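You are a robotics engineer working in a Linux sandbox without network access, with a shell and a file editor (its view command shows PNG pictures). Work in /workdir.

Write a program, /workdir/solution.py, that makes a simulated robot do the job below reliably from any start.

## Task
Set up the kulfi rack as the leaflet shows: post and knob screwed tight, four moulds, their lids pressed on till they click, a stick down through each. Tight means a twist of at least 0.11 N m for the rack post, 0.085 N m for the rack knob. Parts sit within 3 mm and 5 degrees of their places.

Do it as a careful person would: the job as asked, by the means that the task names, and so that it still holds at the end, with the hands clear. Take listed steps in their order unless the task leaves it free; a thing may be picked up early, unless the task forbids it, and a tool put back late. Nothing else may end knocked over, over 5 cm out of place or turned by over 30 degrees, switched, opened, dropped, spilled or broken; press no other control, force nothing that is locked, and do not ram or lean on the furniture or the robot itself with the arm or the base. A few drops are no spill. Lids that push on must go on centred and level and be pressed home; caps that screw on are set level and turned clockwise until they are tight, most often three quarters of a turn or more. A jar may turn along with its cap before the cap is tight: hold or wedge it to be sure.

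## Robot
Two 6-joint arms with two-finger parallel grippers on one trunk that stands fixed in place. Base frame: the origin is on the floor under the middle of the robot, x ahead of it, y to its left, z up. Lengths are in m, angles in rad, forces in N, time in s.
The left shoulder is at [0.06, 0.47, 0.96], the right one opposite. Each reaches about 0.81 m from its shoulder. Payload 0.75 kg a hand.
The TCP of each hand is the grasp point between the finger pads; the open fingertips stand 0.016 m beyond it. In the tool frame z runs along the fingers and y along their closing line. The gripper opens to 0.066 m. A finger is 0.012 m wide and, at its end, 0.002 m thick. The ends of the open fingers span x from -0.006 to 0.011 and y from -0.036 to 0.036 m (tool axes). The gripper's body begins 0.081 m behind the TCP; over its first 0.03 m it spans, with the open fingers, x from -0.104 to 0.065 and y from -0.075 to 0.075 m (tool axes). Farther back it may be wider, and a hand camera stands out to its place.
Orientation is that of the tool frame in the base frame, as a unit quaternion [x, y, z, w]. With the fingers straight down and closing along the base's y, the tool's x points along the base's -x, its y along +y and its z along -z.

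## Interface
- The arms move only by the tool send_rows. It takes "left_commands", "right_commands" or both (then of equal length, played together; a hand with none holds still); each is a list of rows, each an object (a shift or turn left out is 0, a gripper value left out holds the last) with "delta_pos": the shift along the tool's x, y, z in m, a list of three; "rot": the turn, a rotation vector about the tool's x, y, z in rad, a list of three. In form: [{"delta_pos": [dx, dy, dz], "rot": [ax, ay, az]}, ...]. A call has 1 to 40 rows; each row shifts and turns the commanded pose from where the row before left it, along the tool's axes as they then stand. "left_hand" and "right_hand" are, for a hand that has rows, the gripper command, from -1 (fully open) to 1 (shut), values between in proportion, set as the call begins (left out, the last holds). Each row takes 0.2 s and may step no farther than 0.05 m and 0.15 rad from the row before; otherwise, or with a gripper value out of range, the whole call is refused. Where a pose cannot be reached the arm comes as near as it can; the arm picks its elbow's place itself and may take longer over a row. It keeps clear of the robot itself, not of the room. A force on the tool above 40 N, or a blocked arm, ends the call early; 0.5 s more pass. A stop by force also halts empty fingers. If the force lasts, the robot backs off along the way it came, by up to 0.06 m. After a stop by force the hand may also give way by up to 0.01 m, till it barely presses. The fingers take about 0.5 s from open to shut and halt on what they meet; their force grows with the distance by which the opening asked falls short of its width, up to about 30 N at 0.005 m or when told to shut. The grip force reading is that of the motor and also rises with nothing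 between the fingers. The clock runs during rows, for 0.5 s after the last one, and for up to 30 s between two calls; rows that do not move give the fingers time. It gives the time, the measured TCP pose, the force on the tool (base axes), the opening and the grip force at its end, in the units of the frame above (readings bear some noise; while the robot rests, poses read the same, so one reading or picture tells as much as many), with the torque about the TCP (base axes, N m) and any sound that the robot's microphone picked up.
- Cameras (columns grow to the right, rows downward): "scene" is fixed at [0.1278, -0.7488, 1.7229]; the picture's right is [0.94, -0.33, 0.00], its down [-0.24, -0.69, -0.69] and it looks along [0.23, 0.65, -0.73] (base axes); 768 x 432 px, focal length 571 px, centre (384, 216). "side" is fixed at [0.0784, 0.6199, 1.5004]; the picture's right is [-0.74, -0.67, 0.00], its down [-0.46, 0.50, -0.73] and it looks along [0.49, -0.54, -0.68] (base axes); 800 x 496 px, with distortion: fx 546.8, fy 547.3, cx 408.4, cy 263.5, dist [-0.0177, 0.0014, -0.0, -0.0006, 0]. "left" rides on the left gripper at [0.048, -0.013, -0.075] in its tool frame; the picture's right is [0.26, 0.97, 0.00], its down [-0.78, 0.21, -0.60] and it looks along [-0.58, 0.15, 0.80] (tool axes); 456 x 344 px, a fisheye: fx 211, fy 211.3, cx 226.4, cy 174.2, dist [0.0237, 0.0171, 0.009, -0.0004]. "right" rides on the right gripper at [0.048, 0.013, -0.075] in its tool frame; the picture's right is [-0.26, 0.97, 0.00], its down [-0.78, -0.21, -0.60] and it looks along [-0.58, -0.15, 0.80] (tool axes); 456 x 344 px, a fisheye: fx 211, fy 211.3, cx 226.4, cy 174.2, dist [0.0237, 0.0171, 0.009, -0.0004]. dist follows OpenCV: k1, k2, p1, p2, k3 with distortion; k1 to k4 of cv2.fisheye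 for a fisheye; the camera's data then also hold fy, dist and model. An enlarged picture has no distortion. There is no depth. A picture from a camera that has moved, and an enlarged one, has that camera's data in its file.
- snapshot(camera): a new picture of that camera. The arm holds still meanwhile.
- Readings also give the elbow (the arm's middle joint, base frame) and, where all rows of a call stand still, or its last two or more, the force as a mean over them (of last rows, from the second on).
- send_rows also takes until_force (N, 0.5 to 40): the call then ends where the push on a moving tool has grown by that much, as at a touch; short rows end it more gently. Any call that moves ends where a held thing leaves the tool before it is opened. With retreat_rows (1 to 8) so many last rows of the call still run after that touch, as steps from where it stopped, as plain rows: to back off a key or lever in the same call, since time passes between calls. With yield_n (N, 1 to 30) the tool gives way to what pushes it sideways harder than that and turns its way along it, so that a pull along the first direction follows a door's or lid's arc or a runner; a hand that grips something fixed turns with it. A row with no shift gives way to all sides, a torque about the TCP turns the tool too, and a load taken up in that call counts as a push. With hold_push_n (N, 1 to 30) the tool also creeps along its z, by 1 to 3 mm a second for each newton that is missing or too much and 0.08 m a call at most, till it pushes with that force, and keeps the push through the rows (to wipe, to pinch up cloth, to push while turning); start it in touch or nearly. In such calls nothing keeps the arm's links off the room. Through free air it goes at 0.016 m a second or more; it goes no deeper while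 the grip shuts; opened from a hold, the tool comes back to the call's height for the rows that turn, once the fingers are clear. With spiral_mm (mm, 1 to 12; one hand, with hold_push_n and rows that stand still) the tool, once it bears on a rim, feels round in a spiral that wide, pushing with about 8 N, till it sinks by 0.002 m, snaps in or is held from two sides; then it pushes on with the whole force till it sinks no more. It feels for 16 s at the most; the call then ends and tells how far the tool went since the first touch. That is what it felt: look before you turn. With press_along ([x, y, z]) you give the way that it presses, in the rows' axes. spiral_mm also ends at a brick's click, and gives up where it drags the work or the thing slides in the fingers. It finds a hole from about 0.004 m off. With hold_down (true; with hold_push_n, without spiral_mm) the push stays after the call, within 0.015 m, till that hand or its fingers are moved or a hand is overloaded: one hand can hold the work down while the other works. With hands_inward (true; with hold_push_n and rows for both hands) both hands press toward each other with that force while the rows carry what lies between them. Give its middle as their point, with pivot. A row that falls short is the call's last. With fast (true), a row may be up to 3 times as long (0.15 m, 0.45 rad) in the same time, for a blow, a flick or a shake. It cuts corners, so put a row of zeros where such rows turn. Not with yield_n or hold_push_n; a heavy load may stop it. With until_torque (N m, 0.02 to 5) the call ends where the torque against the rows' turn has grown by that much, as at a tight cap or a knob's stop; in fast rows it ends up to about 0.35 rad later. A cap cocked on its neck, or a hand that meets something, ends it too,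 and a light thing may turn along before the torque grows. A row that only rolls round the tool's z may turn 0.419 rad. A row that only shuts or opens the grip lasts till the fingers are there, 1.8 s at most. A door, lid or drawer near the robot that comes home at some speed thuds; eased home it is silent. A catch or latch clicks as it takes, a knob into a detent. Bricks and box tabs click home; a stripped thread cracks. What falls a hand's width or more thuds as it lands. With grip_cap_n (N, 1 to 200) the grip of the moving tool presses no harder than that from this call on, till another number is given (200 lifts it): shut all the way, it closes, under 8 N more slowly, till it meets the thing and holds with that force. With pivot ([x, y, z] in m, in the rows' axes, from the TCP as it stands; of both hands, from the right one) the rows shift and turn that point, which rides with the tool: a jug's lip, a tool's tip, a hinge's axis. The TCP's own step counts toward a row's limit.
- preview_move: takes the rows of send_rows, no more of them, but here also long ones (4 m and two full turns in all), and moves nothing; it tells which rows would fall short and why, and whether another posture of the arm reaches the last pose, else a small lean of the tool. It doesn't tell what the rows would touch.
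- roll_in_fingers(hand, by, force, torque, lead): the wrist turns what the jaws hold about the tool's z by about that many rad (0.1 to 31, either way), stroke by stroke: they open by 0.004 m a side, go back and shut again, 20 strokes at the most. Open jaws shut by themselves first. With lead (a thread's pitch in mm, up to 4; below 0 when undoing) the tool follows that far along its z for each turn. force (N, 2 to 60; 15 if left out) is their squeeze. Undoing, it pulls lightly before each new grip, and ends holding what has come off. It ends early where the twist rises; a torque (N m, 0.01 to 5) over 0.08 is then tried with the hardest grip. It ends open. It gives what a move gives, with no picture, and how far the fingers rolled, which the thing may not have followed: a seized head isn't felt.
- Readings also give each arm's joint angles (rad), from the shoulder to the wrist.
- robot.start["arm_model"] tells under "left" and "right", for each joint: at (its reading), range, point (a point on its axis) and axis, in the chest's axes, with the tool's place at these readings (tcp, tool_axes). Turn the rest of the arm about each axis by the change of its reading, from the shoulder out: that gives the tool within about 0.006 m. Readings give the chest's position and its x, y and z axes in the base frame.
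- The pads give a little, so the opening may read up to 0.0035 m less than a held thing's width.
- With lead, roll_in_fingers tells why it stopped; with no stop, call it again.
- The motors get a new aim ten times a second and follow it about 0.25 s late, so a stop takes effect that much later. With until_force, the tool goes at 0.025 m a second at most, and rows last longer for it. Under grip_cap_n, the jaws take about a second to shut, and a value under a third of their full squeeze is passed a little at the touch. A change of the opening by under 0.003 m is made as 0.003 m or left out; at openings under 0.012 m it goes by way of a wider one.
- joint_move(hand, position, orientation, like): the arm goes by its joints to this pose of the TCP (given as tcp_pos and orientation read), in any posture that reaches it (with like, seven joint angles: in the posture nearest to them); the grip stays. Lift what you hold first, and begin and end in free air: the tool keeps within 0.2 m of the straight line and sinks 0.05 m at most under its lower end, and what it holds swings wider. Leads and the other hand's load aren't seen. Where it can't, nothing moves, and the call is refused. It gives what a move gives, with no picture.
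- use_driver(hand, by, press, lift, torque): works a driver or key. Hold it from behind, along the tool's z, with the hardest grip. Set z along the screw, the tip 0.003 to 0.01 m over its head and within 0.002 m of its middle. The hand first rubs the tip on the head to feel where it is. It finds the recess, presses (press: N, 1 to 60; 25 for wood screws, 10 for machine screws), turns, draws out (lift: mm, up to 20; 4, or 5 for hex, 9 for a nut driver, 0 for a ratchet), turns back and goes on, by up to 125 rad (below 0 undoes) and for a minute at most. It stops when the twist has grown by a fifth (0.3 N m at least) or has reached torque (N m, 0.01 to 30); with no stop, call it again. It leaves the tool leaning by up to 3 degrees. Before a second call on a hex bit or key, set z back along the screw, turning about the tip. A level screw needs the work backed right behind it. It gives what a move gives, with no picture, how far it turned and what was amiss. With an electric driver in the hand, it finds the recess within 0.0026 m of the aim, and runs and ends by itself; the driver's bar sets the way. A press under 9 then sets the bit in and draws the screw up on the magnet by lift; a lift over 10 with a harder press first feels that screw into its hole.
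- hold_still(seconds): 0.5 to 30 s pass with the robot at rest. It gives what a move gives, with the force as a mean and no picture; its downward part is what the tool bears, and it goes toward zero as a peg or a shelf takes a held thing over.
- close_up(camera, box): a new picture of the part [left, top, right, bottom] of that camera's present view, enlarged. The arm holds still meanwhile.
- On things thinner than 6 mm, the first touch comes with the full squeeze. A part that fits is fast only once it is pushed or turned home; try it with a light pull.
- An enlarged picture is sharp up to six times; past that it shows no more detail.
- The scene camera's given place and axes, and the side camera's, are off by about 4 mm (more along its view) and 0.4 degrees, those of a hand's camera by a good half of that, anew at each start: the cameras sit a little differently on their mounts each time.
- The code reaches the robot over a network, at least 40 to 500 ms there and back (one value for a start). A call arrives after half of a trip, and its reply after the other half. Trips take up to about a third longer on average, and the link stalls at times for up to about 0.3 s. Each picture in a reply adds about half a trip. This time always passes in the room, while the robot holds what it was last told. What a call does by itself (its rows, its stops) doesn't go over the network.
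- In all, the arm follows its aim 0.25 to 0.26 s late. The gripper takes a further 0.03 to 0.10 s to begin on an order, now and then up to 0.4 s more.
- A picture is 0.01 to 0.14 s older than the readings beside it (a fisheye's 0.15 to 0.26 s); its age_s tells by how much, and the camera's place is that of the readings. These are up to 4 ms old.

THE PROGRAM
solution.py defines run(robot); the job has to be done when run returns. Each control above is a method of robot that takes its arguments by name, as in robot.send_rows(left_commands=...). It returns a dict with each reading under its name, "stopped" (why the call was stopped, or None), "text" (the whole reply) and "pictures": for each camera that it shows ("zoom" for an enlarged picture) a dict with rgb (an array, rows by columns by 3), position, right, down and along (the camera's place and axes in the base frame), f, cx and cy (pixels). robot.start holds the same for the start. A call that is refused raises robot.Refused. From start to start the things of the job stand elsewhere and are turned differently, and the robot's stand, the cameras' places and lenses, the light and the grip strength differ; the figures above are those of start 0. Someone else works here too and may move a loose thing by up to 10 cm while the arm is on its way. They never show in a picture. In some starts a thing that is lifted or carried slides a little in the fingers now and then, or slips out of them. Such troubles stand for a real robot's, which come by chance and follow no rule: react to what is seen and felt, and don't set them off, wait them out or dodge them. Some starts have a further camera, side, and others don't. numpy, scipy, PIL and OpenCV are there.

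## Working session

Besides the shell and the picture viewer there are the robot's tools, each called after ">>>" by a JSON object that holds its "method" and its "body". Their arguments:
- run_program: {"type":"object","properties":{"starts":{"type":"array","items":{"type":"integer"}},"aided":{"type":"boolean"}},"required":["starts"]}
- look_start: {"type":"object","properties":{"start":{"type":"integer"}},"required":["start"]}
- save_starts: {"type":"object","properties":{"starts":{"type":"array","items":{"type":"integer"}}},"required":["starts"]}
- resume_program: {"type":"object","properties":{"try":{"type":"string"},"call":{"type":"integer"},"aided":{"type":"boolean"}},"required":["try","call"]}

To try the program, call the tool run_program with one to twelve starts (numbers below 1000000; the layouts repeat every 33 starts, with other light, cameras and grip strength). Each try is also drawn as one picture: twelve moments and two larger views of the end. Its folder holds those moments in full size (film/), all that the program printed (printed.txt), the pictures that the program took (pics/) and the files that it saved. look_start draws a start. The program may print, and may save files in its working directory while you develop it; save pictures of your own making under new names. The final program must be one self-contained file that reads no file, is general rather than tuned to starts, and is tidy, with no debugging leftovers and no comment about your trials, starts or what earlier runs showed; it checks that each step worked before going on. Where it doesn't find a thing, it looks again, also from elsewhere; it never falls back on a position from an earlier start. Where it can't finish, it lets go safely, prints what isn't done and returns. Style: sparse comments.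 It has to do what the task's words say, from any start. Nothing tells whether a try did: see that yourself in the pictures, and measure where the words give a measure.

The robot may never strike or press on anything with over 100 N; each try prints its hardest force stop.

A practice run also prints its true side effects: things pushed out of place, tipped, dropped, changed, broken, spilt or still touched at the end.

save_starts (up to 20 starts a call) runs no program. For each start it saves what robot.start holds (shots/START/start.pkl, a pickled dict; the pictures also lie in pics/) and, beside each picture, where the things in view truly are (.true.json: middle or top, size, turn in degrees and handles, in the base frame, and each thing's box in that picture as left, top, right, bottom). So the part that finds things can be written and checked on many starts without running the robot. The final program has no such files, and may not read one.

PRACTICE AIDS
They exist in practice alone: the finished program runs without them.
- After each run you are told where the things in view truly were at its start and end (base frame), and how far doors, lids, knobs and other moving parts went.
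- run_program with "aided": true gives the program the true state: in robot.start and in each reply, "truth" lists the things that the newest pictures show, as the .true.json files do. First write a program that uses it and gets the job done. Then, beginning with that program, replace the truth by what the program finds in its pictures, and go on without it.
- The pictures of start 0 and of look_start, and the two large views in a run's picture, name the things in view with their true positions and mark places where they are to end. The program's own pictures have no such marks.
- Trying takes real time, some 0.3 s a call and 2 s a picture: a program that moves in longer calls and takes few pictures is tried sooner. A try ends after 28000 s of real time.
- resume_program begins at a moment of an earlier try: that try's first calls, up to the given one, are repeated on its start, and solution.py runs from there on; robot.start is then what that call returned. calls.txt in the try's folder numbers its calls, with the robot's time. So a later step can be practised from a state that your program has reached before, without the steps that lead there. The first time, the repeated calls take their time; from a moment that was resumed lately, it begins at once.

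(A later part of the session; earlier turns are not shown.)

```bash
cd /workdir; mkdir -p dev out; cat > dev/summ.py <<'E'
import pickle, json, glob, numpy as np
for s in range(33):
    st=pickle.load(open(f'shots/{s}/start.pkl','rb'))
    th={}
    for f in glob.glob(f'shots/{s}/pics/*.true.json'):
        for t in json.load(open(f))['things']:
            th[(t['name'],tuple(t['centre']))]=t
    print('---',s,list(st['pictures'].keys()),'scene',st['pictures']['scene']['position'],st['pictures']['scene']['rgb'].shape, st['pictures']['scene']['f'], 'L',st['left_tcp_pos'],'R',st['right_tcp_pos'], 'chest', st['chest position'], st['arm_model']['left']['point'][1])
    names=sorted(set(k[0] for k in th))
    for n in names:
        ts=[t for k,t in th.items() if k[0]==n]
        print('   ',n,ts[0]['size'],' | '.join(f"{t['centre']} y{t['yaw']:.0f} t{t['tilt']}" for t in ts))
E
python3 dev/summ.py | cut -c1-260
```

```text
--- 0 ['scene', 'right', 'left', 'side'] scene [ 0.1278 -0.7488  1.7229] (432, 768, 3) 571.3 L [0.2701, 0.1062, 1.0681] R [0.3383, -0.7038, 1.0339] chest [0.0, 0.0001, 0.96] [0.06, 0.47, 0.0]
    bamboo stick [0.005, 0.005, 0.135] [0.579, -0.2, 0.809] y-90 t0 | [0.579, -0.235, 0.809] y-90 t0 | [0.579, -0.27, 0.809] y-90 t0 | [0.579, -0.305, 0.809] y-90 t0
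    green parts board [0.86, 0.36, 0.052] [0.469, -0.02, 0.756] y-90 t0
    kulfi mould [0.052, 0.052, 0.097] [0.486, 0.13, 0.775] y-90 t90 | [0.486, 0.205, 0.775] y-90 t90 | [0.486, 0.28, 0.775] y-90 t90 | [0.486, 0.355, 0.775] y-90 t90
    kulfi rack [0.144, 0.144, 0.105] [0.519, -0.02, 0.794] y-90 t0
    mould lid [0.05, 0.05, 0.022] [0.36, -0.067, 0.753] y-95 t0 | [0.525, -0.241, 0.753] y152 t0 | [0.57, -0.376, 0.753] y-75 t0 | [0.656, -0.266, 0.751] y-172 t26
    rack knob [0.036, 0.036, 0.03] [0.32, 0.293, 0.757] y126 t0
    rack post [0.022, 0.022, 0.109] [0.354, 0.18, 0.796] y-90 t0
--- 1 ['scene', 'right', 'left', 'side'] scene [0.2853 0.4877 1.5765] (432, 768, 3) 441.6 L [0.2736, 0.0963, 1.058] R [0.3883, -0.155, 0.9774] chest [0.0002, -0.0003, 0.9599] [0.06, 0.47, 0.0]
    bamboo stick [0.005, 0.005, 0.135] [0.579, -0.3, 0.809] y-90 t0 | [0.579, -0.335, 0.809] y-90 t0 | [0.579, -0.37, 0.809] y-90 t0 | [0.579, -0.405, 0.809] y-90 t0
    green parts board [0.86, 0.36, 0.052] [0.469, -0.12, 0.756] y-90 t0
    kulfi mould [0.052, 0.052, 0.097] [0.486, 0.03, 0.775] y-90 t90 | [0.486, 0.105, 0.775] y-90 t90 | [0.486, 0.18, 0.775] y-90 t90 | [0.486, 0.255, 0.775] y-90 t90
    kulfi rack [0.144, 0.144, 0.105] [0.519, -0.12, 0.794] y-90 t0
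    mould lid [0.05, 0.05, 0.022] [0.324, -0.468, 0.753] y-102 t0 | [0.338, -0.368, 0.753] y-56 t0 | [0.674, -0.246, 0.747] y178 t15 | [0.376, -0.173, 0.753] y74 t0
    rack knob [0.036, 0.036, 0.03] [0.586, 0.248, 0.757] y98 t0
    rack post [0.022, 0.022, 0.109] [0.354, 0.08, 0.796] y-90 t0
--- 2 ['scene', 'right', 'left', 'side'] scene [-0.0517 -0.8932  2.004 ] (432, 768, 3) 520.2 L [0.3578, 0.216, 1.0054] R [0.3414, -0.6967, 0.9656] chest [-0.0, -0.0001, 0.96] [0.06, 0.47, 0.0]
    bamboo stick [0.005, 0.005, 0.135] [0.579, -0.2, 0.809] y-90 t0 | [0.579, -0.235, 0.809] y-90 t0 | [0.579, -0.27, 0.809] y-90 t0 | [0.579, -0.305, 0.809] y-90 t0
    green parts board [0.86, 0.36, 0.052] [0.469, -0.02, 0.756] y-90 t0
    kulfi mould [0.052, 0.052, 0.097] [0.486, 0.13, 0.775] y-90 t90 | [0.486, 0.205, 0.775] y-90 t90 | [0.486, 0.28, 0.775] y-90 t90 | [0.486, 0.355, 0.775] y-90 t90
    kulfi rack [0.144, 0.144, 0.105] [0.519, -0.02, 0.794] y-90 t0
    mould lid [0.05, 0.05, 0.022] [0.395, -0.002, 0.753] y-40 t0 | [0.637, -0.25, 0.753] y41 t0 | [0.513, -0.354, 0.753] y-77 t0 | [0.339, -0.299, 0.753] y59 t0
    rack knob [0.036, 0.036, 0.03] [0.314, 0.331, 0.757] y60 t0
    rack post [0.022, 0.022, 0.109] [0.354, 0.18, 0.796] y-90 t0
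--- 3 ['scene', 'right', 'left', 'side'] scene [0.4169 0.8239 1.3954] (432, 768, 3) 506.0 L [0.366, 0.2024, 1.0215] R [0.3408, -0.096, 1.0086] chest [-0.0, 0.0001, 0.96] [0.06, 0.47, 0.0]
    bamboo stick [0.005, 0.005, 0.135] [0.529, -0.2, 0.809] y-90 t0 | [0.529, -0.235, 0.809] y-90 t0 | [0.529, -0.27, 0.809] y-90 t0 | [0.529, -0.305, 0.809] y-90 t0
    green parts board [0.86, 0.36, 0.052] [0.419, -0.02, 0.756] y-90 t0
    kulfi mould [0.052, 0.052, 0.097] [0.436, 0.13, 0.775] y-90 t90 | [0.436, 0.205, 0.775] y-90 t90 | [0.436, 0.28, 0.775] y-90 t90 | [0.436, 0.355, 0.775] y-90 t90
    kulfi rack [0.144, 0.144, 0.105] [0.469, -0.02, 0.794] y-90 t0
    mould lid [0.05, 0.05, 0.022] [0.442, -0.226, 0.753] y-99 t0 | [0.424, -0.384, 0.753] y153 t0 | [0.612, -0.172, 0.749] y100 t20 | [0.321, -0.071, 0.753] y-9 t0
    rack knob [0.036, 0.036, 0.03] [0.27, 0.277, 0.757] y28 t0
    rack post [0.022, 0.022, 0.109] [0.304, 0.18, 0.796] y-90 t0
--- 4 ['scene', 'right', 'left', 'side'] scene [-0.0306  1.3561  1.7841] (432, 768, 3) 593.5 L [0.3335, 0.1204, 1.0268] R [0.3359, -0.1118, 0.9781] chest [-0.0, 0.0001, 0.96] [0.06, 0.47, 0.0]
    bamboo stick [0.005, 0.005, 0.135] [0.529, -0.25, 0.809] y-90 t0 | [0.529, -0.285, 0.809] y-90 t0 | [0.529, -0.32, 0.809] y-90 t0 | [0.529, -0.355, 0.809] y-90 t0
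    green parts board [0.86, 0.36, 0.052] [0.419, -0.07, 0.756] y-90 t0
    kulfi mould [0.052, 0.052, 0.097] [0.436, 0.08, 0.775] y-90 t90 | [0.436, 0.155, 0.775] y-90 t90 | [0.436, 0.23, 0.775] y-90 t90 | [0.436, 0.305, 0.775] y-90 t90
    kulfi rack [0.144, 0.144, 0.105] [0.469, -0.07, 0.794] y-90 t0
    mould lid [0.05, 0.05, 0.022] [0.622, -0.305, 0.747] y66 t15 | [0.469, -0.423, 0.753] y-4 t0 | [0.377, -0.297, 0.753] y151 t0 | [0.298, -0.16, 0.753] y-42 t0
    rack knob [0.036, 0.036, 0.03] [0.246, 0.277, 0.757] y102 t0
    rack post [0.022, 0.022, 0.109] [0.304, 0.13, 0.796] y-90 t0
--- 5 ['scene', 'right', 'left', 'side'] scene [-0.2006 -0.7736  1.7424] (432, 768, 3) 593.5 L [0.3628, 0.2088, 1.0398] R [0.3363, -0.1095, 0.9775] chest [0.0001, -0.0001, 0.9602] [0.06, 0.47, 0.0]
    bamboo stick [0.005, 0.005, 0.135] [0.479, -0.2, 0.809] y-90 t0 | [0.479, -0.235, 0.809] y-90 t0 | [0.479, -0.27, 0.809] y-90 t0 | [0.479, -0.305, 0.809] y-90 t0
    green parts board [0.86, 0.36, 0.052] [0.369, -0.02, 0.756] y-90 t0
    kulfi mould [0.052, 0.052, 0.097] [0.386, 0.13, 0.775] y-90 t90 | [0.386, 0.205, 0.775] y-90 t90 | [0.386, 0.28, 0.775] y-90 t90 | [0.386, 0.355, 0.775] y-90 t90
    kulfi rack [0.144, 0.144, 0.105] [0.419, -0.02, 0.794] y-90 t0
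    mould lid [0.05, 0.05, 0.022] [0.546, -0.276, 0.753] y-77 t0 | [0.242, -0.346, 0.753] y-35 t0 | [0.406, -0.215, 0.753] y-81 t0 | [0.556, -0.071, 0.751] y-75 t27
    rack knob [0.036, 0.036, 0.03] [0.285, 0.099, 0.757] y-107 t0
    rack post [0.022, 0.022, 0.109] [0.254, 0.18, 0.796] y-90 t0
--- 6 ['scene', 'right', 'left', 'side'] scene [-0.1697 -0.6717  1.8959] (432, 768, 3) 593.5 L [0.3499, 0.2296, 1.0419] R [0.3435, -0.0864, 1.0155] chest [0.0001, 0.0001, 0.9601] [0.06, 0.47, 0.0]
    bamboo stick [0.005, 0.005, 0.135] [0.529, -0.2, 0.809] y-90 t0 | [0.529, -0.235, 0.809] y-90 t0 | [0.529, -0.27, 0.809] y-90 t0 | [0.529, -0.305, 0.809] y-90 t0
    green parts board [0.86, 0.36, 0.052] [0.419, -0.02, 0.756] y-90 t0
    kulfi mould [0.052, 0.052, 0.097] [0.436, 0.13, 0.775] y-90 t90 | [0.436, 0.205, 0.775] y-90 t90 | [0.436, 0.28, 0.775] y-90 t90 | [0.436, 0.355, 0.775] y-90 t90
    kulfi rack [0.144, 0.144, 0.105] [0.469, -0.02, 0.794] y-90 t0
    mould lid [0.05, 0.05, 0.022] [0.269, -0.155, 0.753] y158 t0 | [0.586, -0.232, 0.753] y150 t0 | [0.322, 0.058, 0.753] y-80 t0 | [0.404, -0.347, 0.753] y-107 t0
    rack knob [0.036, 0.036, 0.03] [0.287, 0.316, 0.757] y-46 t0
    rack post [0.022, 0.022, 0.109] [0.304, 0.18, 0.796] y-90 t0
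--- 7 ['scene', 'right', 'left', 'side'] scene [ 0.1422 -0.7779  1.7367] (432, 768, 3) 593.5 L [0.3258, 0.1393, 1.0462] R [0.3043, -0.7393, 1.0361] chest [-0.0, -0.0001, 0.9599] [0.06, 0.47, 0.0]
    bamboo stick [0.005, 0.005, 0.135] [0.579, -0.3, 0.809] y-90 t0 | [0.579, -0.335, 0.809] y-90 t0 | [0.579, -0.37, 0.809] y-90 t0 | [0.579, -0.405, 0.809] y-90 t0
    green parts board [0.86, 0.36, 0.052] [0.469, -0.12, 0.756] y-90 t0
    kulfi mould [0.052, 0.052, 0.097] [0.486, 0.03, 0.775] y-90 t90 | [0.486, 0.105, 0.775] y-90 t90 | [0.486, 0.18, 0.775] y-90 t90 | [0.486, 0.255, 0.775] y-90 t90
    kulfi rack [0.144, 0.144, 0.105] [0.519, -0.12, 0.794] y-90 t0
    mould lid [0.05, 0.05, 0.022] [0.364, -0.181, 0.753] y-26 t0 | [0.385, -0.056, 0.753] y132 t0 | [0.644, -0.343, 0.753] y88 t0 | [0.668, -0.219, 0.748] y-1 t17
    rack knob [0.036, 0.036, 0.03] [0.364, 0.243, 0.757] y70 t0
    rack post [0.022, 0.022, 0.109] [0.354, 0.08, 0.796] y-90 t0
--- 8 ['scene', 'right', 'left', 'side'] scene [ 0.2158 -0.7636  1.4264] (432, 768, 3) 545.2 L [0.3757, 0.1838, 1.0147] R [0.3128, -0.1656, 1.0619] chest [0.0001, 0.0001, 0.9601] [0.06, 0.47, 0.0]
    bamboo stick [0.005, 0.005, 0.135] [0.529, -0.2, 0.809] y-90 t0 | [0.529, -0.235, 0.809] y-90 t0 | [0.529, -0.27, 0.809] y-90 t0 | [0.529, -0.305, 0.809] y-90 t0
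    green parts board [0.86, 0.36, 0.052] [0.419, -0.02, 0.756] y-90 t0
    kulfi mould [0.052, 0.052, 0.097] [0.436, 0.13, 0.775] y-90 t90 | [0.436, 0.205, 0.775] y-90 t90 | [0.436, 0.28, 0.775] y-90 t90 | [0.436, 0.355, 0.775] y-90 t90
    kulfi rack [0.144, 0.144, 0.105] [0.469, -0.02, 0.794] y-90 t0
    mould lid [0.05, 0.05, 0.022] [0.266, -0.284, 0.753] y-179 t0 | [0.622, -0.161, 0.747] y121 t15 | [0.342, -0.332, 0.753] y-99 t0 | [0.352, -0.092, 0.753] y-8 t0
    rack knob [0.036, 0.036, 0.03] [0.259, 0.117, 0.757] y135 t0
    rack post [0.022, 0.022, 0.109] [0.304, 0.18, 0.796] y-90 t0
--- 9 ['scene', 'right', 'left', 'side'] scene [0.1754 0.8729 1.6864] (432, 768, 3) 593.5 L [0.339, 0.1031, 1.0419] R [0.3831, -0.1674, 0.9777] chest [-0.0002, -0.0002, 0.9599] [0.06, 0.47, 0.0]
    bamboo stick [0.005, 0.005, 0.135] [0.629, -0.35, 0.809] y-90 t0 | [0.629, -0.385, 0.809] y-90 t0 | [0.629, -0.42, 0.809] y-90 t0 | [0.629, -0.455, 0.809] y-90 t0
    green parts board [0.86, 0.36, 0.052] [0.519, -0.17, 0.756] y-90 t0
    kulfi mould [0.052, 0.052, 0.097] [0.536, -0.02, 0.775] y-90 t90 | [0.536, 0.055, 0.775] y-90 t90 | [0.536, 0.13, 0.775] y-90 t90 | [0.536, 0.205, 0.775] y-90 t90
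    kulfi rack [0.144, 0.144, 0.105] [0.569, -0.17, 0.794] y-90 t0
    mould lid [0.05, 0.05, 0.022] [0.598, -0.552, 0.753] y-33 t0 | [0.397, -0.229, 0.753] y-131 t0 | [0.393, -0.04, 0.753] y140 t0 | [0.71, -0.453, 0.749] y80 t22
    rack knob [0.036, 0.036, 0.03] [0.373, 0.112, 0.757] y137 t0
    rack post [0.022, 0.022, 0.109] [0.404, 0.03, 0.796] y-90 t0
--- 10 ['scene', 'right', 'left', 'side'] scene [-0.0025  0.5638  1.9391] (432, 768, 3) 593.5 L [0.2813, 0.0706, 1.0698] R [0.3558, -0.2199, 1.0342] chest [0.0001, 0.0001, 0.9601] [0.06, 0.47, 0.0]
    bamboo stick [0.005, 0.005, 0.135] [0.529, -0.25, 0.809] y-90 t0 | [0.529, -0.285, 0.809] y-90 t0 | [0.529, -0.32, 0.809] y-90 t0 | [0.529, -0.355, 0.809] y-90 t0
    green parts board [0.86, 0.36, 0.052] [0.419, -0.07, 0.756] y-90 t0
    kulfi mould [0.052, 0.052, 0.097] [0.436, 0.08, 0.775] y-90 t90 | [0.436, 0.155, 0.775] y-90 t90 | [0.436, 0.23, 0.775] y-90 t90 | [0.436, 0.305, 0.775] y-90 t90
    kulfi rack [0.144, 0.144, 0.105] [0.469, -0.07, 0.794] y-90 t0
    mould lid [0.05, 0.05, 0.022] [0.608, -0.299, 0.75] y103 t24 | [0.27, -0.16, 0.753] y-138 t0 | [0.258, -0.346, 0.753] y-16 t0 | [0.585, -0.208, 0.753] y-75 t0
    rack knob [0.036, 0.036, 0.03] [0.59, 0.069, 0.757] y56 t0
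    rack post [0.022, 0.022, 0.109] [0.304, 0.13, 0.796] y-90 t0
--- 11 ['scene', 'right', 'left', 'side'] scene [-0.3658 -0.7718  2.2768] (432, 768, 3) 593.5 L [0.3964, 0.3121, 1.0688] R [0.339, -0.1011, 1.0172] chest [-0.0, -0.0, 0.96] [0.06, 0.47, 0.0]
    bamboo stick [0.005, 0.005, 0.135] [0.479, -0.2, 0.809] y-90 t0 | [0.479, -0.235, 0.809] y-90 t0 | [0.479, -0.27, 0.809] y-90 t0 | [0.479, -0.305, 0.809] y-90 t0
    green parts board [0.86, 0.36, 0.052] [0.369, -0.02, 0.756] y-90 t0
    kulfi mould [0.052, 0.052, 0.097] [0.386, 0.13, 0.775] y-90 t90 | [0.386, 0.205, 0.775] y-90 t90 | [0.386, 0.28, 0.775] y-90 t90 | [0.386, 0.355, 0.775] y-90 t90
    kulfi rack [0.144, 0.144, 0.105] [0.419, -0.02, 0.794] y-90 t0
    mould lid [0.05, 0.05, 0.022] [0.367, -0.349, 0.753] y2 t0 | [0.29, -0.362, 0.753] y-126 t0 | [0.224, -0.126, 0.753] y-1 t0 | [0.237, 0.018, 0.753] y44 t0
    rack knob [0.036, 0.036, 0.03] [0.229, 0.327, 0.757] y-132 t0
    rack post [0.022, 0.022, 0.109] [0.254, 0.18, 0.796] y-90 t0
--- 12 ['scene', 'right', 'left', 'side'] scene [0.1004 0.6512 1.4936] (432, 768, 3) 471.1 L [0.2741, 0.0961, 1.0675] R [0.3306, -0.1271, 1.0353] chest [-0.0001, 0.0001, 0.9603] [0.06, 0.47, 0.0]
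    bamboo stick [0.005, 0.005, 0.135] [0.529, -0.3, 0.809] y-90 t0 | [0.529, -0.335, 0.809] y-90 t0 | [0.529, -0.37, 0.809] y-90 t0 | [0.529, -0.405, 0.809] y-90 t0
    green parts board [0.86, 0.36, 0.052] [0.419, -0.12, 0.756] y-90 t0
    kulfi mould [0.052, 0.052, 0.097] [0.436, 0.03, 0.775] y-90 t90 | [0.436, 0.105, 0.775] y-90 t90 | [0.436, 0.18, 0.775] y-90 t90 | [0.436, 0.255, 0.775] y-90 t90
    kulfi rack [0.144, 0.144, 0.105] [0.469, -0.12, 0.794] y-90 t0
    mould lid [0.05, 0.05, 0.022] [0.43, -0.46, 0.753] y113 t0 | [0.394, -0.365, 0.753] y91 t0 | [0.593, -0.113, 0.753] y70 t0 | [0.581, -0.324, 0.753] y62 t0
    rack knob [0.036, 0.036, 0.03] [0.28, 0.262, 0.757] y83 t0
    rack post [0.022, 0.022, 0.109] [0.304, 0.08, 0.796] y-90 t0
--- 13 ['scene', 'right', 'left', 'side'] scene [0.3544 0.6519 1.5085] (432, 768, 3) 484.1 L [0.2805, 0.0746, 1.0472] R [0.3786, -0.1763, 0.9776] chest [-0.0001, -0.0002, 0.9601] [0.06, 0.47, 0.0]
    bamboo stick [0.005, 0.005, 0.135] [0.579, -0.3, 0.809] y-90 t0 | [0.579, -0.335, 0.809] y-90 t0 | [0.579, -0.37, 0.809] y-90 t0 | [0.579, -0.405, 0.809] y-90 t0
    green parts board [0.86, 0.36, 0.052] [0.469, -0.12, 0.756] y-90 t0
    kulfi mould [0.052, 0.052, 0.097] [0.486, 0.03, 0.775] y-90 t90 | [0.486, 0.105, 0.775] y-90 t90 | [0.486, 0.18, 0.775] y-90 t90 | [0.486, 0.255, 0.775] y-90 t90
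    kulfi rack [0.144, 0.144, 0.105] [0.519, -0.12, 0.794] y-90 t0
    mould lid [0.05, 0.05, 0.022] [0.37, -0.176, 0.753] y-117 t0 | [0.488, -0.266, 0.753] y118 t0 | [0.665, -0.205, 0.748] y110 t18 | [0.402, -0.413, 0.753] y-81 t0
    rack knob [0.036, 0.036, 0.03] [0.328, 0.216, 0.757] y125 t0
    rack post [0.022, 0.022, 0.109] [0.354, 0.08, 0.796] y-90 t0
--- 14 ['scene', 'right', 'left', 'side'] scene [0.5951 0.5301 1.6479] (432, 768, 3) 426.3 L [0.3278, 0.1342, 1.0491] R [0.3125, -0.1667, 1.0448] chest [0.0001, -0.0, 0.9599] [0.06, 0.47, 0.0]
    bamboo stick [0.005, 0.005, 0.135] [0.479, -0.2, 0.809] y-90 t0 | [0.479, -0.235, 0.809] y-90 t0 | [0.479, -0.27, 0.809] y-90 t0 | [0.479, -0.305, 0.809] y-90 t0
    green parts board [0.86, 0.36, 0.052] [0.369, -0.02, 0.756] y-90 t0
    kulfi mould [0.052, 0.052, 0.097] [0.386, 0.13, 0.775] y-90 t90 | [0.386, 0.205, 0.775] y-90 t90 | [0.386, 0.28, 0.775] y-90 t90 | [0.386, 0.355, 0.775] y-90 t90
    kulfi rack [0.144, 0.144, 0.105] [0.419, -0.02, 0.794] y-90 t0
    mould lid [0.05, 0.05, 0.022] [0.274, 0.086, 0.753] y23 t0 | [0.479, -0.379, 0.753] y135 t0 | [0.22, -0.361, 0.753] y115 t0 | [0.352, -0.387, 0.753] y22 t0
    rack knob [0.036, 0.036, 0.03] [0.268, -0.068, 0.757] y-58 t0
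    rack post [0.022, 0.022, 0.109] [0.254, 0.18, 0.796] y-90 t0
--- 15 ['scene', 'right', 'left', 'side'] scene [ 0.2182 -0.78    1.4379] (432, 768, 3) 538.6 L [0.3353, 0.1143, 0.9772] R [0.3096, -0.1735, 1.105] chest [-0.0, 0.0, 0.9599] [0.06, 0.47, 0.0]
    bamboo stick [0.005, 0.005, 0.135] [0.479, -0.25, 0.809] y-90 t0 | [0.479, -0.285, 0.809] y-90 t0 | [0.479, -0.32, 0.809] y-90 t0 | [0.479, -0.355, 0.809] y-90 t0
    green parts board [0.86, 0.36, 0.052] [0.369, -0.07, 0.756] y-90 t0
    kulfi mould [0.052, 0.052, 0.097] [0.386, 0.08, 0.775] y-90 t90 | [0.386, 0.155, 0.775] y-90 t90 | [0.386, 0.23, 0.775] y-90 t90 | [0.386, 0.305, 0.775] y-90 t90
    kulfi rack [0.144, 0.144, 0.105] [0.419, -0.07, 0.794] y-90 t0
< truncated lines 126-138 >
...479, -0.27, 0.809] y-90 t0 | [0.479, -0.305, 0.809] y-90 t0
    green parts board [0.86, 0.36, 0.052] [0.369, -0.02, 0.756] y-90 t0
    kulfi mould [0.052, 0.052, 0.097] [0.386, 0.13, 0.775] y-90 t90 | [0.386, 0.205, 0.775] y-90 t90 | [0.386, 0.28, 0.775] y-90 t90 | [0.386, 0.355, 0.775] y-90 t90
    kulfi rack [0.144, 0.144, 0.105] [0.419, -0.02, 0.794] y-90 t0
    mould lid [0.05, 0.05, 0.022] [0.47, -0.142, 0.753] y170 t0 | [0.535, -0.285, 0.753] y-57 t0 | [0.424, -0.222, 0.753] y119 t0 | [0.394, -0.318, 0.753] y50 t0
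    rack knob [0.036, 0.036, 0.03] [0.258, 0.017, 0.757] y-174 t0
    rack post [0.022, 0.022, 0.109] [0.254, 0.18, 0.796] y-90 t0
--- 18 ['scene', 'right', 'left', 'side'] scene [ 0.0699 -0.7043  1.8188] (432, 768, 3) 394.5 L [0.322, 0.1482, 1.066] R [0.3448, -0.6928, 0.97] chest [0.0, -0.0001, 0.96] [0.06, 0.47, 0.0]
    bamboo stick [0.005, 0.005, 0.135] [0.579, -0.2, 0.809] y-90 t0 | [0.579, -0.235, 0.809] y-90 t0 | [0.579, -0.27, 0.809] y-90 t0 | [0.579, -0.305, 0.809] y-90 t0
    green parts board [0.86, 0.36, 0.052] [0.469, -0.02, 0.756] y-90 t0
    kulfi mould [0.052, 0.052, 0.097] [0.486, 0.13, 0.775] y-90 t90 | [0.486, 0.205, 0.775] y-90 t90 | [0.486, 0.28, 0.775] y-90 t90 | [0.486, 0.355, 0.775] y-90 t90
    kulfi rack [0.144, 0.144, 0.105] [0.519, -0.02, 0.794] y-90 t0
    mould lid [0.05, 0.05, 0.022] [0.376, -0.123, 0.753] y-21 t0 | [0.315, -0.263, 0.753] y-88 t0 | [0.465, -0.294, 0.753] y124 t0 | [0.347, -0.006, 0.753] y-94 t0
    rack knob [0.036, 0.036, 0.03] [0.316, 0.304, 0.757] y-152 t0
    rack post [0.022, 0.022, 0.109] [0.354, 0.18, 0.796] y-90 t0
--- 19 ['scene', 'right', 'left', 'side'] scene [0.2187 0.6337 1.4945] (432, 768, 3) 490.9 L [0.2804, 0.074, 1.0619] R [0.3039, -0.182, 1.0732] chest [0.0, 0.0001, 0.9599] [0.06, 0.47, 0.0]
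    bamboo stick [0.005, 0.005, 0.135] [0.529, -0.3, 0.809] y-90 t0 | [0.529, -0.335, 0.809] y-90 t0 | [0.529, -0.37, 0.809] y-90 t0 | [0.529, -0.405, 0.809] y-90 t0
    green parts board [0.86, 0.36, 0.052] [0.419, -0.12, 0.756] y-90 t0
    kulfi mould [0.052, 0.052, 0.097] [0.436, 0.03, 0.775] y-90 t90 | [0.436, 0.105, 0.775] y-90 t90 | [0.436, 0.18, 0.775] y-90 t90 | [0.436, 0.255, 0.775] y-90 t90
    kulfi rack [0.144, 0.144, 0.105] [0.469, -0.12, 0.794] y-90 t0
    mould lid [0.05, 0.05, 0.022] [0.321, -0.089, 0.753] y78 t0 | [0.592, -0.34, 0.753] y95 t0 | [0.297, -0.226, 0.753] y-146 t0 | [0.472, -0.431, 0.753] y38 t0
    rack knob [0.036, 0.036, 0.03] [0.308, 0.144, 0.757] y-105 t0
    rack post [0.022, 0.022, 0.109] [0.304, 0.08, 0.796] y-90 t0
--- 20 ['scene', 'right', 'left', 'side'] scene [0.417  0.595  1.5816] (432, 768, 3) 441.9 L [0.3146, 0.1636, 1.0519] R [0.3907, -0.1473, 0.9768] chest [0.0, 0.0, 0.9601] [0.06, 0.47, 0.0]
    bamboo stick [0.005, 0.005, 0.135] [0.479, -0.2, 0.809] y-90 t0 | [0.479, -0.235, 0.809] y-90 t0 | [0.479, -0.27, 0.809] y-90 t0 | [0.479, -0.305, 0.809] y-90 t0
    green parts board [0.86, 0.36, 0.052] [0.369, -0.02, 0.756] y-90 t0
    kulfi mould [0.052, 0.052, 0.097] [0.386, 0.13, 0.775] y-90 t90 | [0.386, 0.205, 0.775] y-90 t90 | [0.386, 0.28, 0.775] y-90 t90 | [0.386, 0.355, 0.775] y-90 t90
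    kulfi rack [0.144, 0.144, 0.105] [0.419, -0.02, 0.794] y-90 t0
    mould lid [0.05, 0.05, 0.022] [0.408, -0.388, 0.753] y42 t0 | [0.555, -0.277, 0.751] y92 t27 | [0.337, -0.229, 0.753] y78 t0 | [0.244, -0.019, 0.753] y109 t0
    rack knob [0.036, 0.036, 0.03] [0.481, 0.329, 0.757] y51 t0
    rack post [0.022, 0.022, 0.109] [0.254, 0.18, 0.796] y-90 t0
--- 21 ['scene', 'right', 'left', 'side'] scene [ 0.1635 -0.8001  1.4242] (432, 768, 3) 585.2 L [0.3351, 0.1149, 1.0166] R [0.3658, -0.2012, 1.029] chest [-0.0001, -0.0001, 0.9601] [0.06, 0.47, 0.0]
    bamboo stick [0.005, 0.005, 0.135] [0.579, -0.25, 0.809] y-90 t0 | [0.579, -0.285, 0.809] y-90 t0 | [0.579, -0.32, 0.809] y-90 t0 | [0.579, -0.355, 0.809] y-90 t0
    green parts board [0.86, 0.36, 0.052] [0.469, -0.07, 0.756] y-90 t0
    kulfi mould [0.052, 0.052, 0.097] [0.486, 0.08, 0.775] y-90 t90 | [0.486, 0.155, 0.775] y-90 t90 | [0.486, 0.23, 0.775] y-90 t90 | [0.486, 0.305, 0.775] y-90 t90
    kulfi rack [0.144, 0.144, 0.105] [0.519, -0.07, 0.794] y-90 t0
    mould lid [0.05, 0.05, 0.022] [0.518, -0.19, 0.753] y172 t0 | [0.387, -0.072, 0.753] y-36 t0 | [0.561, -0.415, 0.753] y44 t0 | [0.655, -0.321, 0.751] y-92 t27
    rack knob [0.036, 0.036, 0.03] [0.388, 0.213, 0.757] y-117 t0
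    rack post [0.022, 0.022, 0.109] [0.354, 0.13, 0.796] y-90 t0
--- 22 ['scene', 'right', 'left', 'side'] scene [-0.0159 -0.6534  1.7411] (432, 768, 3) 549.5 L [0.3198, 0.1531, 1.0354] R [0.3187, -0.7274, 1.0648] chest [-0.0001, 0.0001, 0.96] [0.06, 0.47, 0.0]
    bamboo stick [0.005, 0.005, 0.135] [0.579, -0.2, 0.809] y-90 t0 | [0.579, -0.235, 0.809] y-90 t0 | [0.579, -0.27, 0.809] y-90 t0 | [0.579, -0.305, 0.809] y-90 t0
    green parts board [0.86, 0.36, 0.052] [0.469, -0.02, 0.756] y-90 t0
    kulfi mould [0.052, 0.052, 0.097] [0.486, 0.13, 0.775] y-90 t90 | [0.486, 0.205, 0.775] y-90 t90 | [0.486, 0.28, 0.775] y-90 t90 | [0.486, 0.355, 0.775] y-90 t90
    kulfi rack [0.144, 0.144, 0.105] [0.519, -0.02, 0.794] y-90 t0
    mould lid [0.05, 0.05, 0.022] [0.389, -0.138, 0.753] y93 t0 | [0.497, -0.209, 0.753] y-47 t0 | [0.555, -0.356, 0.753] y-169 t0 | [0.414, -0.4, 0.753] y-67 t0
    rack knob [0.036, 0.036, 0.03] [0.346, 0.022, 0.757] y-142 t0
    rack post [0.022, 0.022, 0.109] [0.354, 0.18, 0.796] y-90 t0
--- 23 ['scene', 'right', 'left', 'side'] scene [0.3539 0.6108 1.4537] (432, 768, 3) 450.7 L [0.2744, 0.094, 1.0689] R [0.321, -0.7214, 0.993] chest [-0.0, -0.0, 0.96] [0.06, 0.47, 0.0]
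    bamboo stick [0.005, 0.005, 0.135] [0.579, -0.3, 0.809] y-90 t0 | [0.579, -0.335, 0.809] y-90 t0 | [0.579, -0.37, 0.809] y-90 t0 | [0.579, -0.405, 0.809] y-90 t0
    green parts board [0.86, 0.36, 0.052] [0.469, -0.12, 0.756] y-90 t0
    kulfi mould [0.052, 0.052, 0.097] [0.486, 0.03, 0.775] y-90 t90 | [0.486, 0.105, 0.775] y-90 t90 | [0.486, 0.18, 0.775] y-90 t90 | [0.486, 0.255, 0.775] y-90 t90
    kulfi rack [0.144, 0.144, 0.105] [0.519, -0.12, 0.794] y-90 t0
    mould lid [0.05, 0.05, 0.022] [0.57, -0.479, 0.753] y162 t0 | [0.656, -0.353, 0.751] y-129 t26 | [0.359, -0.038, 0.753] y95 t0 | [0.659, -0.139, 0.75] y113 t22
    rack knob [0.036, 0.036, 0.03] [0.602, 0.156, 0.757] y-165 t0
    rack post [0.022, 0.022, 0.109] [0.354, 0.08, 0.796] y-90 t0
--- 24 ['scene', 'right', 'left', 'side'] scene [ 0.7567 -0.7121  1.5286] (432, 768, 3) 427.0 L [0.3427, 0.0889, 1.0096] R [0.4203, -0.3352, 1.0683] chest [-0.0002, -0.0002, 0.96] [0.06, 0.47, 0.0]
    bamboo stick [0.005, 0.005, 0.135] [0.529, -0.3, 0.809] y-90 t0 | [0.529, -0.335, 0.809] y-90 t0 | [0.529, -0.37, 0.809] y-90 t0 | [0.529, -0.405, 0.809] y-90 t0
    green parts board [0.86, 0.36, 0.052] [0.419, -0.12, 0.756] y-90 t0
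    kulfi mould [0.052, 0.052, 0.097] [0.436, 0.03, 0.775] y-90 t90 | [0.436, 0.105, 0.775] y-90 t90 | [0.436, 0.18, 0.775] y-90 t90 | [0.436, 0.255, 0.775] y-90 t90
    kulfi rack [0.144, 0.144, 0.105] [0.469, -0.12, 0.794] y-90 t0
    mould lid [0.05, 0.05, 0.022] [0.344, -0.24, 0.753] y177 t0 | [0.34, -0.491, 0.753] y-101 t0 | [0.452, -0.277, 0.753] y-43 t0 | [0.492, -0.467, 0.753] y76 t0
    rack knob [0.036, 0.036, 0.03] [0.328, -0.03, 0.757] y-18 t0
    rack post [0.022, 0.022, 0.109] [0.304, 0.08, 0.796] y-90 t0
--- 25 ['scene', 'right', 'left', 'side'] scene [ 0.0488 -0.7379  1.7309] (432, 768, 3) 398.3 L [0.3338, 0.118, 1.017] R [0.3166, -0.7295, 1.0691] chest [-0.0, 0.0001, 0.96] [0.06, 0.47, 0.0]
    bamboo stick [0.005, 0.005, 0.135] [0.579, -0.2, 0.809] y-90 t0 | [0.579, -0.235, 0.809] y-90 t0 | [0.579, -0.27, 0.809] y-90 t0 | [0.579, -0.305, 0.809] y-90 t0
    green parts board [0.86, 0.36, 0.052] [0.469, -0.02, 0.756] y-90 t0
    kulfi mould [0.052, 0.052, 0.097] [0.486, 0.13, 0.775] y-90 t90 | [0.486, 0.205, 0.775] y-90 t90 | [0.486, 0.28, 0.775] y-90 t90 | [0.486, 0.355, 0.775] y-90 t90
    kulfi rack [0.144, 0.144, 0.105] [0.519, -0.02, 0.794] y-90 t0
    mould lid [0.05, 0.05, 0.022] [0.329, -0.021, 0.753] y175 t0 | [0.418, -0.174, 0.753] y8 t0 | [0.372, -0.387, 0.753] y-114 t0 | [0.318, -0.236, 0.753] y0 t0
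    rack knob [0.036, 0.036, 0.03] [0.396, 0.034, 0.757] y-6 t0
    rack post [0.022, 0.022, 0.109] [0.354, 0.18, 0.796] y-90 t0
--- 26 ['scene', 'right', 'left', 'side'] scene [0.1972 0.6476 1.5267] (432, 768, 3) 483.5 L [0.3138, 0.1647, 1.0717] R [0.3259, -0.7164, 0.9885] chest [-0.0, 0.0, 0.96] [0.06, 0.47, 0.0]
    bamboo stick [0.005, 0.005, 0.135] [0.579, -0.2, 0.809] y-90 t0 | [0.579, -0.235, 0.809] y-90 t0 | [0.579, -0.27, 0.809] y-90 t0
    green parts board [0.86, 0.36, 0.052] [0.469, -0.02, 0.756] y-90 t0
    kulfi mould [0.052, 0.052, 0.097] [0.486, 0.13, 0.775] y-90 t90 | [0.486, 0.205, 0.775] y-90 t90 | [0.486, 0.28, 0.775] y-90 t90 | [0.486, 0.355, 0.775] y-90 t90
    kulfi rack [0.144, 0.144, 0.105] [0.519, -0.02, 0.794] y-90 t0
    mould lid [0.05, 0.05, 0.022] [0.575, -0.402, 0.753] y-85 t0 | [0.361, -0.076, 0.753] y177 t0 | [0.354, -0.339, 0.753] y15 t0 | [0.377, -0.248, 0.753] y-20 t0
    rack knob [0.036, 0.036, 0.03] [0.575, 0.111, 0.757] y-93 t0
    rack post [0.022, 0.022, 0.109] [0.354, 0.18, 0.796] y-90 t0
--- 27 ['scene', 'right', 'left', 'side'] scene [ 0.2492 -0.9073  1.3941] (432, 768, 3) 517.7 L [0.3722, 0.1906, 1.0071] R [0.3438, -0.085, 1.0268] chest [0.0001, -0.0, 0.9601] [0.06, 0.47, 0.0]
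    bamboo stick [0.005, 0.005, 0.135] [0.529, -0.25, 0.809] y-90 t0 | [0.529, -0.285, 0.809] y-90 t0 | [0.529, -0.32, 0.809] y-90 t0 | [0.529, -0.355, 0.809] y-90 t0
    green parts board [0.86, 0.36, 0.052] [0.419, -0.07, 0.756] y-90 t0
    kulfi mould [0.052, 0.052, 0.097] [0.436, 0.08, 0.775] y-90 t90 | [0.436, 0.155, 0.775] y-90 t90 | [0.436, 0.23, 0.775] y-90 t90 | [0.436, 0.305, 0.775] y-90 t90
    kulfi rack [0.144, 0.144, 0.105] [0.469, -0.07, 0.794] y-90 t0
    mould lid [0.05, 0.05, 0.022] [0.525, -0.444, 0.753] y-143 t0 | [0.361, -0.353, 0.753] y111 t0 | [0.536, 0.06, 0.753] y58 t0 | [0.33, -0.184, 0.753] y-96 t0
    rack knob [0.036, 0.036, 0.03] [0.267, 0.261, 0.757] y100 t0
    rack post [0.022, 0.022, 0.109] [0.304, 0.13, 0.796] y-90 t0
--- 28 ['scene', 'right', 'left', 'side'] scene [ 0.1513 -0.7288  1.4281] (432, 768, 3) 472.1 L [0.3199, 0.152, 1.0196] R [0.3276, -0.1353, 1.0174] chest [0.0002, 0.0001, 0.9601] [0.06, 0.47, 0.0]
    bamboo stick [0.005, 0.005, 0.135] [0.479, -0.2, 0.809] y-90 t0 | [0.479, -0.235, 0.809] y-90 t0 | [0.479, -0.27, 0.809] y-90 t0 | [0.479, -0.305, 0.809] y-90 t0
    green parts board [0.86, 0.36, 0.052] [0.369, -0.02, 0.756] y-90 t0
    kulfi mould [0.052, 0.052, 0.097] [0.386, 0.13, 0.775] y-90 t90 | [0.386, 0.205, 0.775] y-90 t90 | [0.386, 0.28, 0.775] y-90 t90 | [0.386, 0.355, 0.775] y-90 t90
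    kulfi rack [0.144, 0.144, 0.105] [0.419, -0.02, 0.794] y-90 t0
    mould lid [0.05, 0.05, 0.022] [0.273, -0.056, 0.753] y-164 t0 | [0.207, -0.358, 0.753] y158 t0 | [0.393, -0.361, 0.753] y-81 t0 | [0.444, -0.148, 0.753] y119 t0
    rack knob [0.036, 0.036, 0.03] [0.293, 0.112, 0.757] y-105 t0
    rack post [0.022, 0.022, 0.109] [0.254, 0.18, 0.796] y-90 t0
--- 29 ['scene', 'right', 'left', 'side'] scene [-0.4123 -0.9473  2.0393] (432, 768, 3) 593.5 L [0.327, 0.1376, 1.0007] R [0.3868, -0.158, 0.9772] chest [0.0, 0.0, 0.9601] [0.06, 0.47, 0.0]
    bamboo stick [0.005, 0.005, 0.135] [0.529, -0.25, 0.809] y-90 t0 | [0.529, -0.285, 0.809] y-90 t0 | [0.529, -0.32, 0.809] y-90 t0 | [0.529, -0.355, 0.809] y-90 t0
    green parts board [0.86, 0.36, 0.052] [0.419, -0.07, 0.756] y-90 t0
    kulfi mould [0.052, 0.052, 0.097] [0.436, 0.08, 0.775] y-90 t90 | [0.436, 0.155, 0.775] y-90 t90 | [0.436, 0.23, 0.775] y-90 t90 | [0.436, 0.305, 0.775] y-90 t90
    kulfi rack [0.144, 0.144, 0.105] [0.469, -0.07, 0.794] y-90 t0
    mould lid [0.05, 0.05, 0.022] [0.447, -0.308, 0.753] y174 t0 | [0.26, -0.161, 0.753] y56 t0 | [0.525, -0.433, 0.753] y-164 t0 | [0.33, -0.06, 0.753] y107 t0
    rack knob [0.036, 0.036, 0.03] [0.563, 0.172, 0.757] y35 t0
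    rack post [0.022, 0.022, 0.109] [0.304, 0.13, 0.796] y-90 t0
--- 30 ['scene', 'right', 'left', 'side'] scene [0.7113 0.8308 1.7923] (432, 768, 3) 593.5 L [0.3549, 0.2208, 1.022] R [0.3403, -0.0979, 0.9768] chest [-0.0, -0.0001, 0.96] [0.06, 0.47, 0.0]
    bamboo stick [0.005, 0.005, 0.135] [0.479, -0.2, 0.809] y-90 t0 | [0.479, -0.235, 0.809] y-90 t0 | [0.479, -0.27, 0.809] y-90 t0 | [0.479, -0.305, 0.809] y-90 t0
    green parts board [0.86, 0.36, 0.052] [0.369, -0.02, 0.756] y-90 t0
    kulfi mould [0.052, 0.052, 0.097] [0.386, 0.13, 0.775] y-90 t90 | [0.386, 0.205, 0.775] y-90 t90 | [0.386, 0.28, 0.775] y-90 t90 | [0.386, 0.355, 0.775] y-90 t90
    kulfi rack [0.144, 0.144, 0.105] [0.419, -0.02, 0.794] y-90 t0
    mould lid [0.05, 0.05, 0.022] [0.307, -0.166, 0.753] y21 t0 | [0.365, -0.277, 0.753] y175 t0 | [0.406, -0.374, 0.753] y127 t0 | [0.565, -0.142, 0.748] y177 t18
    rack knob [0.036, 0.036, 0.03] [0.488, 0.375, 0.757] y109 t0
    rack post [0.022, 0.022, 0.109] [0.254, 0.18, 0.796] y-90 t0
--- 31 ['scene', 'right', 'left', 'side'] scene [ 0.1169 -0.8355  1.4539] (432, 768, 3) 500.9 L [0.332, 0.123, 1.0391] R [0.3515, -0.2271, 1.0644] chest [0.0, -0.0, 0.9601] [0.06, 0.47, 0.0]
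    bamboo stick [0.005, 0.005, 0.135] [0.529, -0.3, 0.809] y-90 t0 | [0.529, -0.335, 0.809] y-90 t0 | [0.529, -0.37, 0.809] y-90 t0 | [0.529, -0.405, 0.809] y-90 t0
    green parts board [0.86, 0.36, 0.052] [0.419, -0.12, 0.756] y-90 t0
    kulfi mould [0.052, 0.052, 0.097] [0.436, 0.03, 0.775] y-90 t90 | [0.436, 0.105, 0.775] y-90 t90 | [0.436, 0.18, 0.775] y-90 t90 | [0.436, 0.255, 0.775] y-90 t90
    kulfi rack [0.144, 0.144, 0.105] [0.469, -0.12, 0.794] y-90 t0
    mould lid [0.05, 0.05, 0.022] [0.392, -0.5, 0.753] y-38 t0 | [0.363, -0.372, 0.753] y178 t0 | [0.325, -0.105, 0.753] y84 t0 | [0.341, -0.256, 0.753] y34 t0
    rack knob [0.036, 0.036, 0.03] [0.269, -0.015, 0.757] y68 t0
    rack post [0.022, 0.022, 0.109] [0.304, 0.08, 0.796] y-90 t0
--- 32 ['scene', 'right', 'left', 'side'] scene [0.183  0.9997 1.6547] (432, 768, 3) 593.5 L [0.3471, 0.0725, 1.04] R [0.3124, -0.1674, 1.0782] chest [-0.0001, 0.0, 0.9601] [0.06, 0.47, 0.0]
    bamboo stick [0.005, 0.005, 0.135] [0.529, -0.25, 0.809] y-90 t0 | [0.529, -0.285, 0.809] y-90 t0 | [0.529, -0.32, 0.809] y-90 t0 | [0.529, -0.355, 0.809] y-90 t0
    green parts board [0.86, 0.36, 0.052] [0.419, -0.07, 0.756] y-90 t0
    kulfi mould [0.052, 0.052, 0.097] [0.436, 0.08, 0.775] y-90 t90 | [0.436, 0.155, 0.775] y-90 t90 | [0.436, 0.23, 0.775] y-90 t90 | [0.436, 0.305, 0.775] y-90 t90
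    kulfi rack [0.144, 0.144, 0.105] [0.469, -0.07, 0.794] y-90 t0
    mould lid [0.05, 0.05, 0.022] [0.338, -0.426, 0.753] y-25 t0 | [0.442, -0.242, 0.753] y161 t0 | [0.55, -0.419, 0.753] y179 t0 | [0.597, -0.304, 0.753] y147 t0
    rack knob [0.036, 0.036, 0.03] [0.245, 0.069, 0.757] y8 t0
    rack post [0.022, 0.022, 0.109] [0.304, 0.13, 0.796] y-90 t0
```

```bash
cd /workdir; cat > solution.py <<'E'
import numpy as np
from PIL import Image
def run(robot):
    for i,(cam,box) in enumerate([('side',[185,90,425,335]),('side',[190,150,320,260]),('side',[280,100,410,210]),('side',[230,220,360,330]),('side',[310,170,440,280]),
       ('side',[400,200,540,330]),('side',[285,290,460,440]),('side',[420,330,520,470]),('side',[460,140,570,240]),
       ('scene',[385,180,505,295]),('scene',[460,255,580,405]),('scene',[295,120,430,220]),('scene',[450,45,625,265])]):
        r=robot.close_up(camera=cam,box=box)
        p=r['pictures']['zoom']
        print(i,cam,box,p['rgb'].shape,{k:v for k,v in p.items() if k!='rgb'},r['time_s'])
    print(r['text'])
E
```

```text
(no output)
```

>>> {"method": "run_program", "body": {"starts": [0]}}

```text
start 0: the program crashed; ended at 0 s after 1 calls; force stops 0; side effects: none; picture: runs/003_start0/film.png
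truly, at the start (base frame, m): kulfi mould middle [0.486, 0.13, 0.775], turned -90.0 degrees; bamboo stick middle [0.579, -0.2, 0.809], turned -90.0 degrees; kulfi mould middle [0.486, 0.205, 0.775], turned -90.0 degrees; bamboo stick middle [0.579, -0.235, 0.809], turned -90.0 degrees; kulfi mould middle [0.486, 0.28, 0.775], turned -90.0 degrees; bamboo stick middle [0.579, -0.27, 0.809], turned -90.0 degrees; kulfi mould middle [0.486, 0.355, 0.775], turned -90.0 degrees; bamboo stick middle [0.579, -0.305, 0.809], turned -90.0 degrees; rack post middle [0.354, 0.18, 0.796], turned -90.0 degrees; rack knob middle [0.32, 0.293, 0.757], turned 126.0 degrees; mould lid middle [0.36, -0.067, 0.753], turned -95.0 degrees; mould lid middle [0.525, -0.241, 0.753], turned 152.0 degrees; mould lid middle [0.57, -0.376, 0.753], turned -75.0 degrees; mould lid middle [0.656, -0.266, 0.751], turned -172.0 degrees; kulfi rack middle [0.519, -0.02, 0.794], turned -90.0 degrees; green parts board middle [0.469, -0.02, 0.756], turned -90.0 degrees
truly, at the end (base frame, m): kulfi mould middle [0.486, 0.13, 0.775], turned -90.0 degrees; bamboo stick middle [0.579, -0.2, 0.809], turned -90.0 degrees; kulfi mould middle [0.486, 0.205, 0.775], turned -90.0 degrees; bamboo stick middle [0.579, -0.235, 0.809], turned -90.0 degrees; kulfi mould middle [0.486, 0.28, 0.775], turned -90.0 degrees; bamboo stick middle [0.579, -0.27, 0.809], turned -90.0 degrees; kulfi mould middle [0.486, 0.355, 0.775], turned -90.0 degrees; bamboo stick middle [0.579, -0.305, 0.809], turned -90.0 degrees; rack post middle [0.354, 0.18, 0.796], turned -90.0 degrees; rack knob middle [0.32, 0.293, 0.757], turned 126.0 degrees; mould lid middle [0.36, -0.067, 0.753], turned -95.0 degrees; mould lid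 middle [0.525, -0.241, 0.753], turned 152.0 degrees; mould lid middle [0.57, -0.376, 0.753], turned -75.0 degrees; mould lid middle [0.656, -0.266, 0.751], turned -172.0 degrees; kulfi rack middle [0.519, -0.02, 0.794], turned -90.0 degrees; green parts board middle [0.469, -0.02, 0.756], turned -90.0 degrees
Traceback (most recent call last):
  File "solution.py", line 9, in run
    print(i,cam,box,p['rgb'].shape,{k:v for k,v in p.items() if k!='rgb'},r['time_s'])
                                                                          ~^^^^^^^^^^
KeyError: 'time_s'
```

```bash
cd /workdir; sed -i "s/,r\['time_s'\])/)/" solution.py; ls -R runs/003_start0 | head -30; cat runs/003_start0/calls.txt
```

```text
runs/003_start0:
calls.txt
film
film.png
pics
printed.txt
solution.py

runs/003_start0/film:
00_0s.png
01_0s.png
02_0s.png
03_0s.png
04_0s.png
05_0s.png
06_0s.png
07_0s.png
08_0s.png
09_0s.png
10_0s.png
11_0s.png

runs/003_start0/pics:
000_left.json
000_left.png
000_right.json
000_right.png
000_scene.json
000_scene.png
000_side.json
1 0.2 s close_up
```

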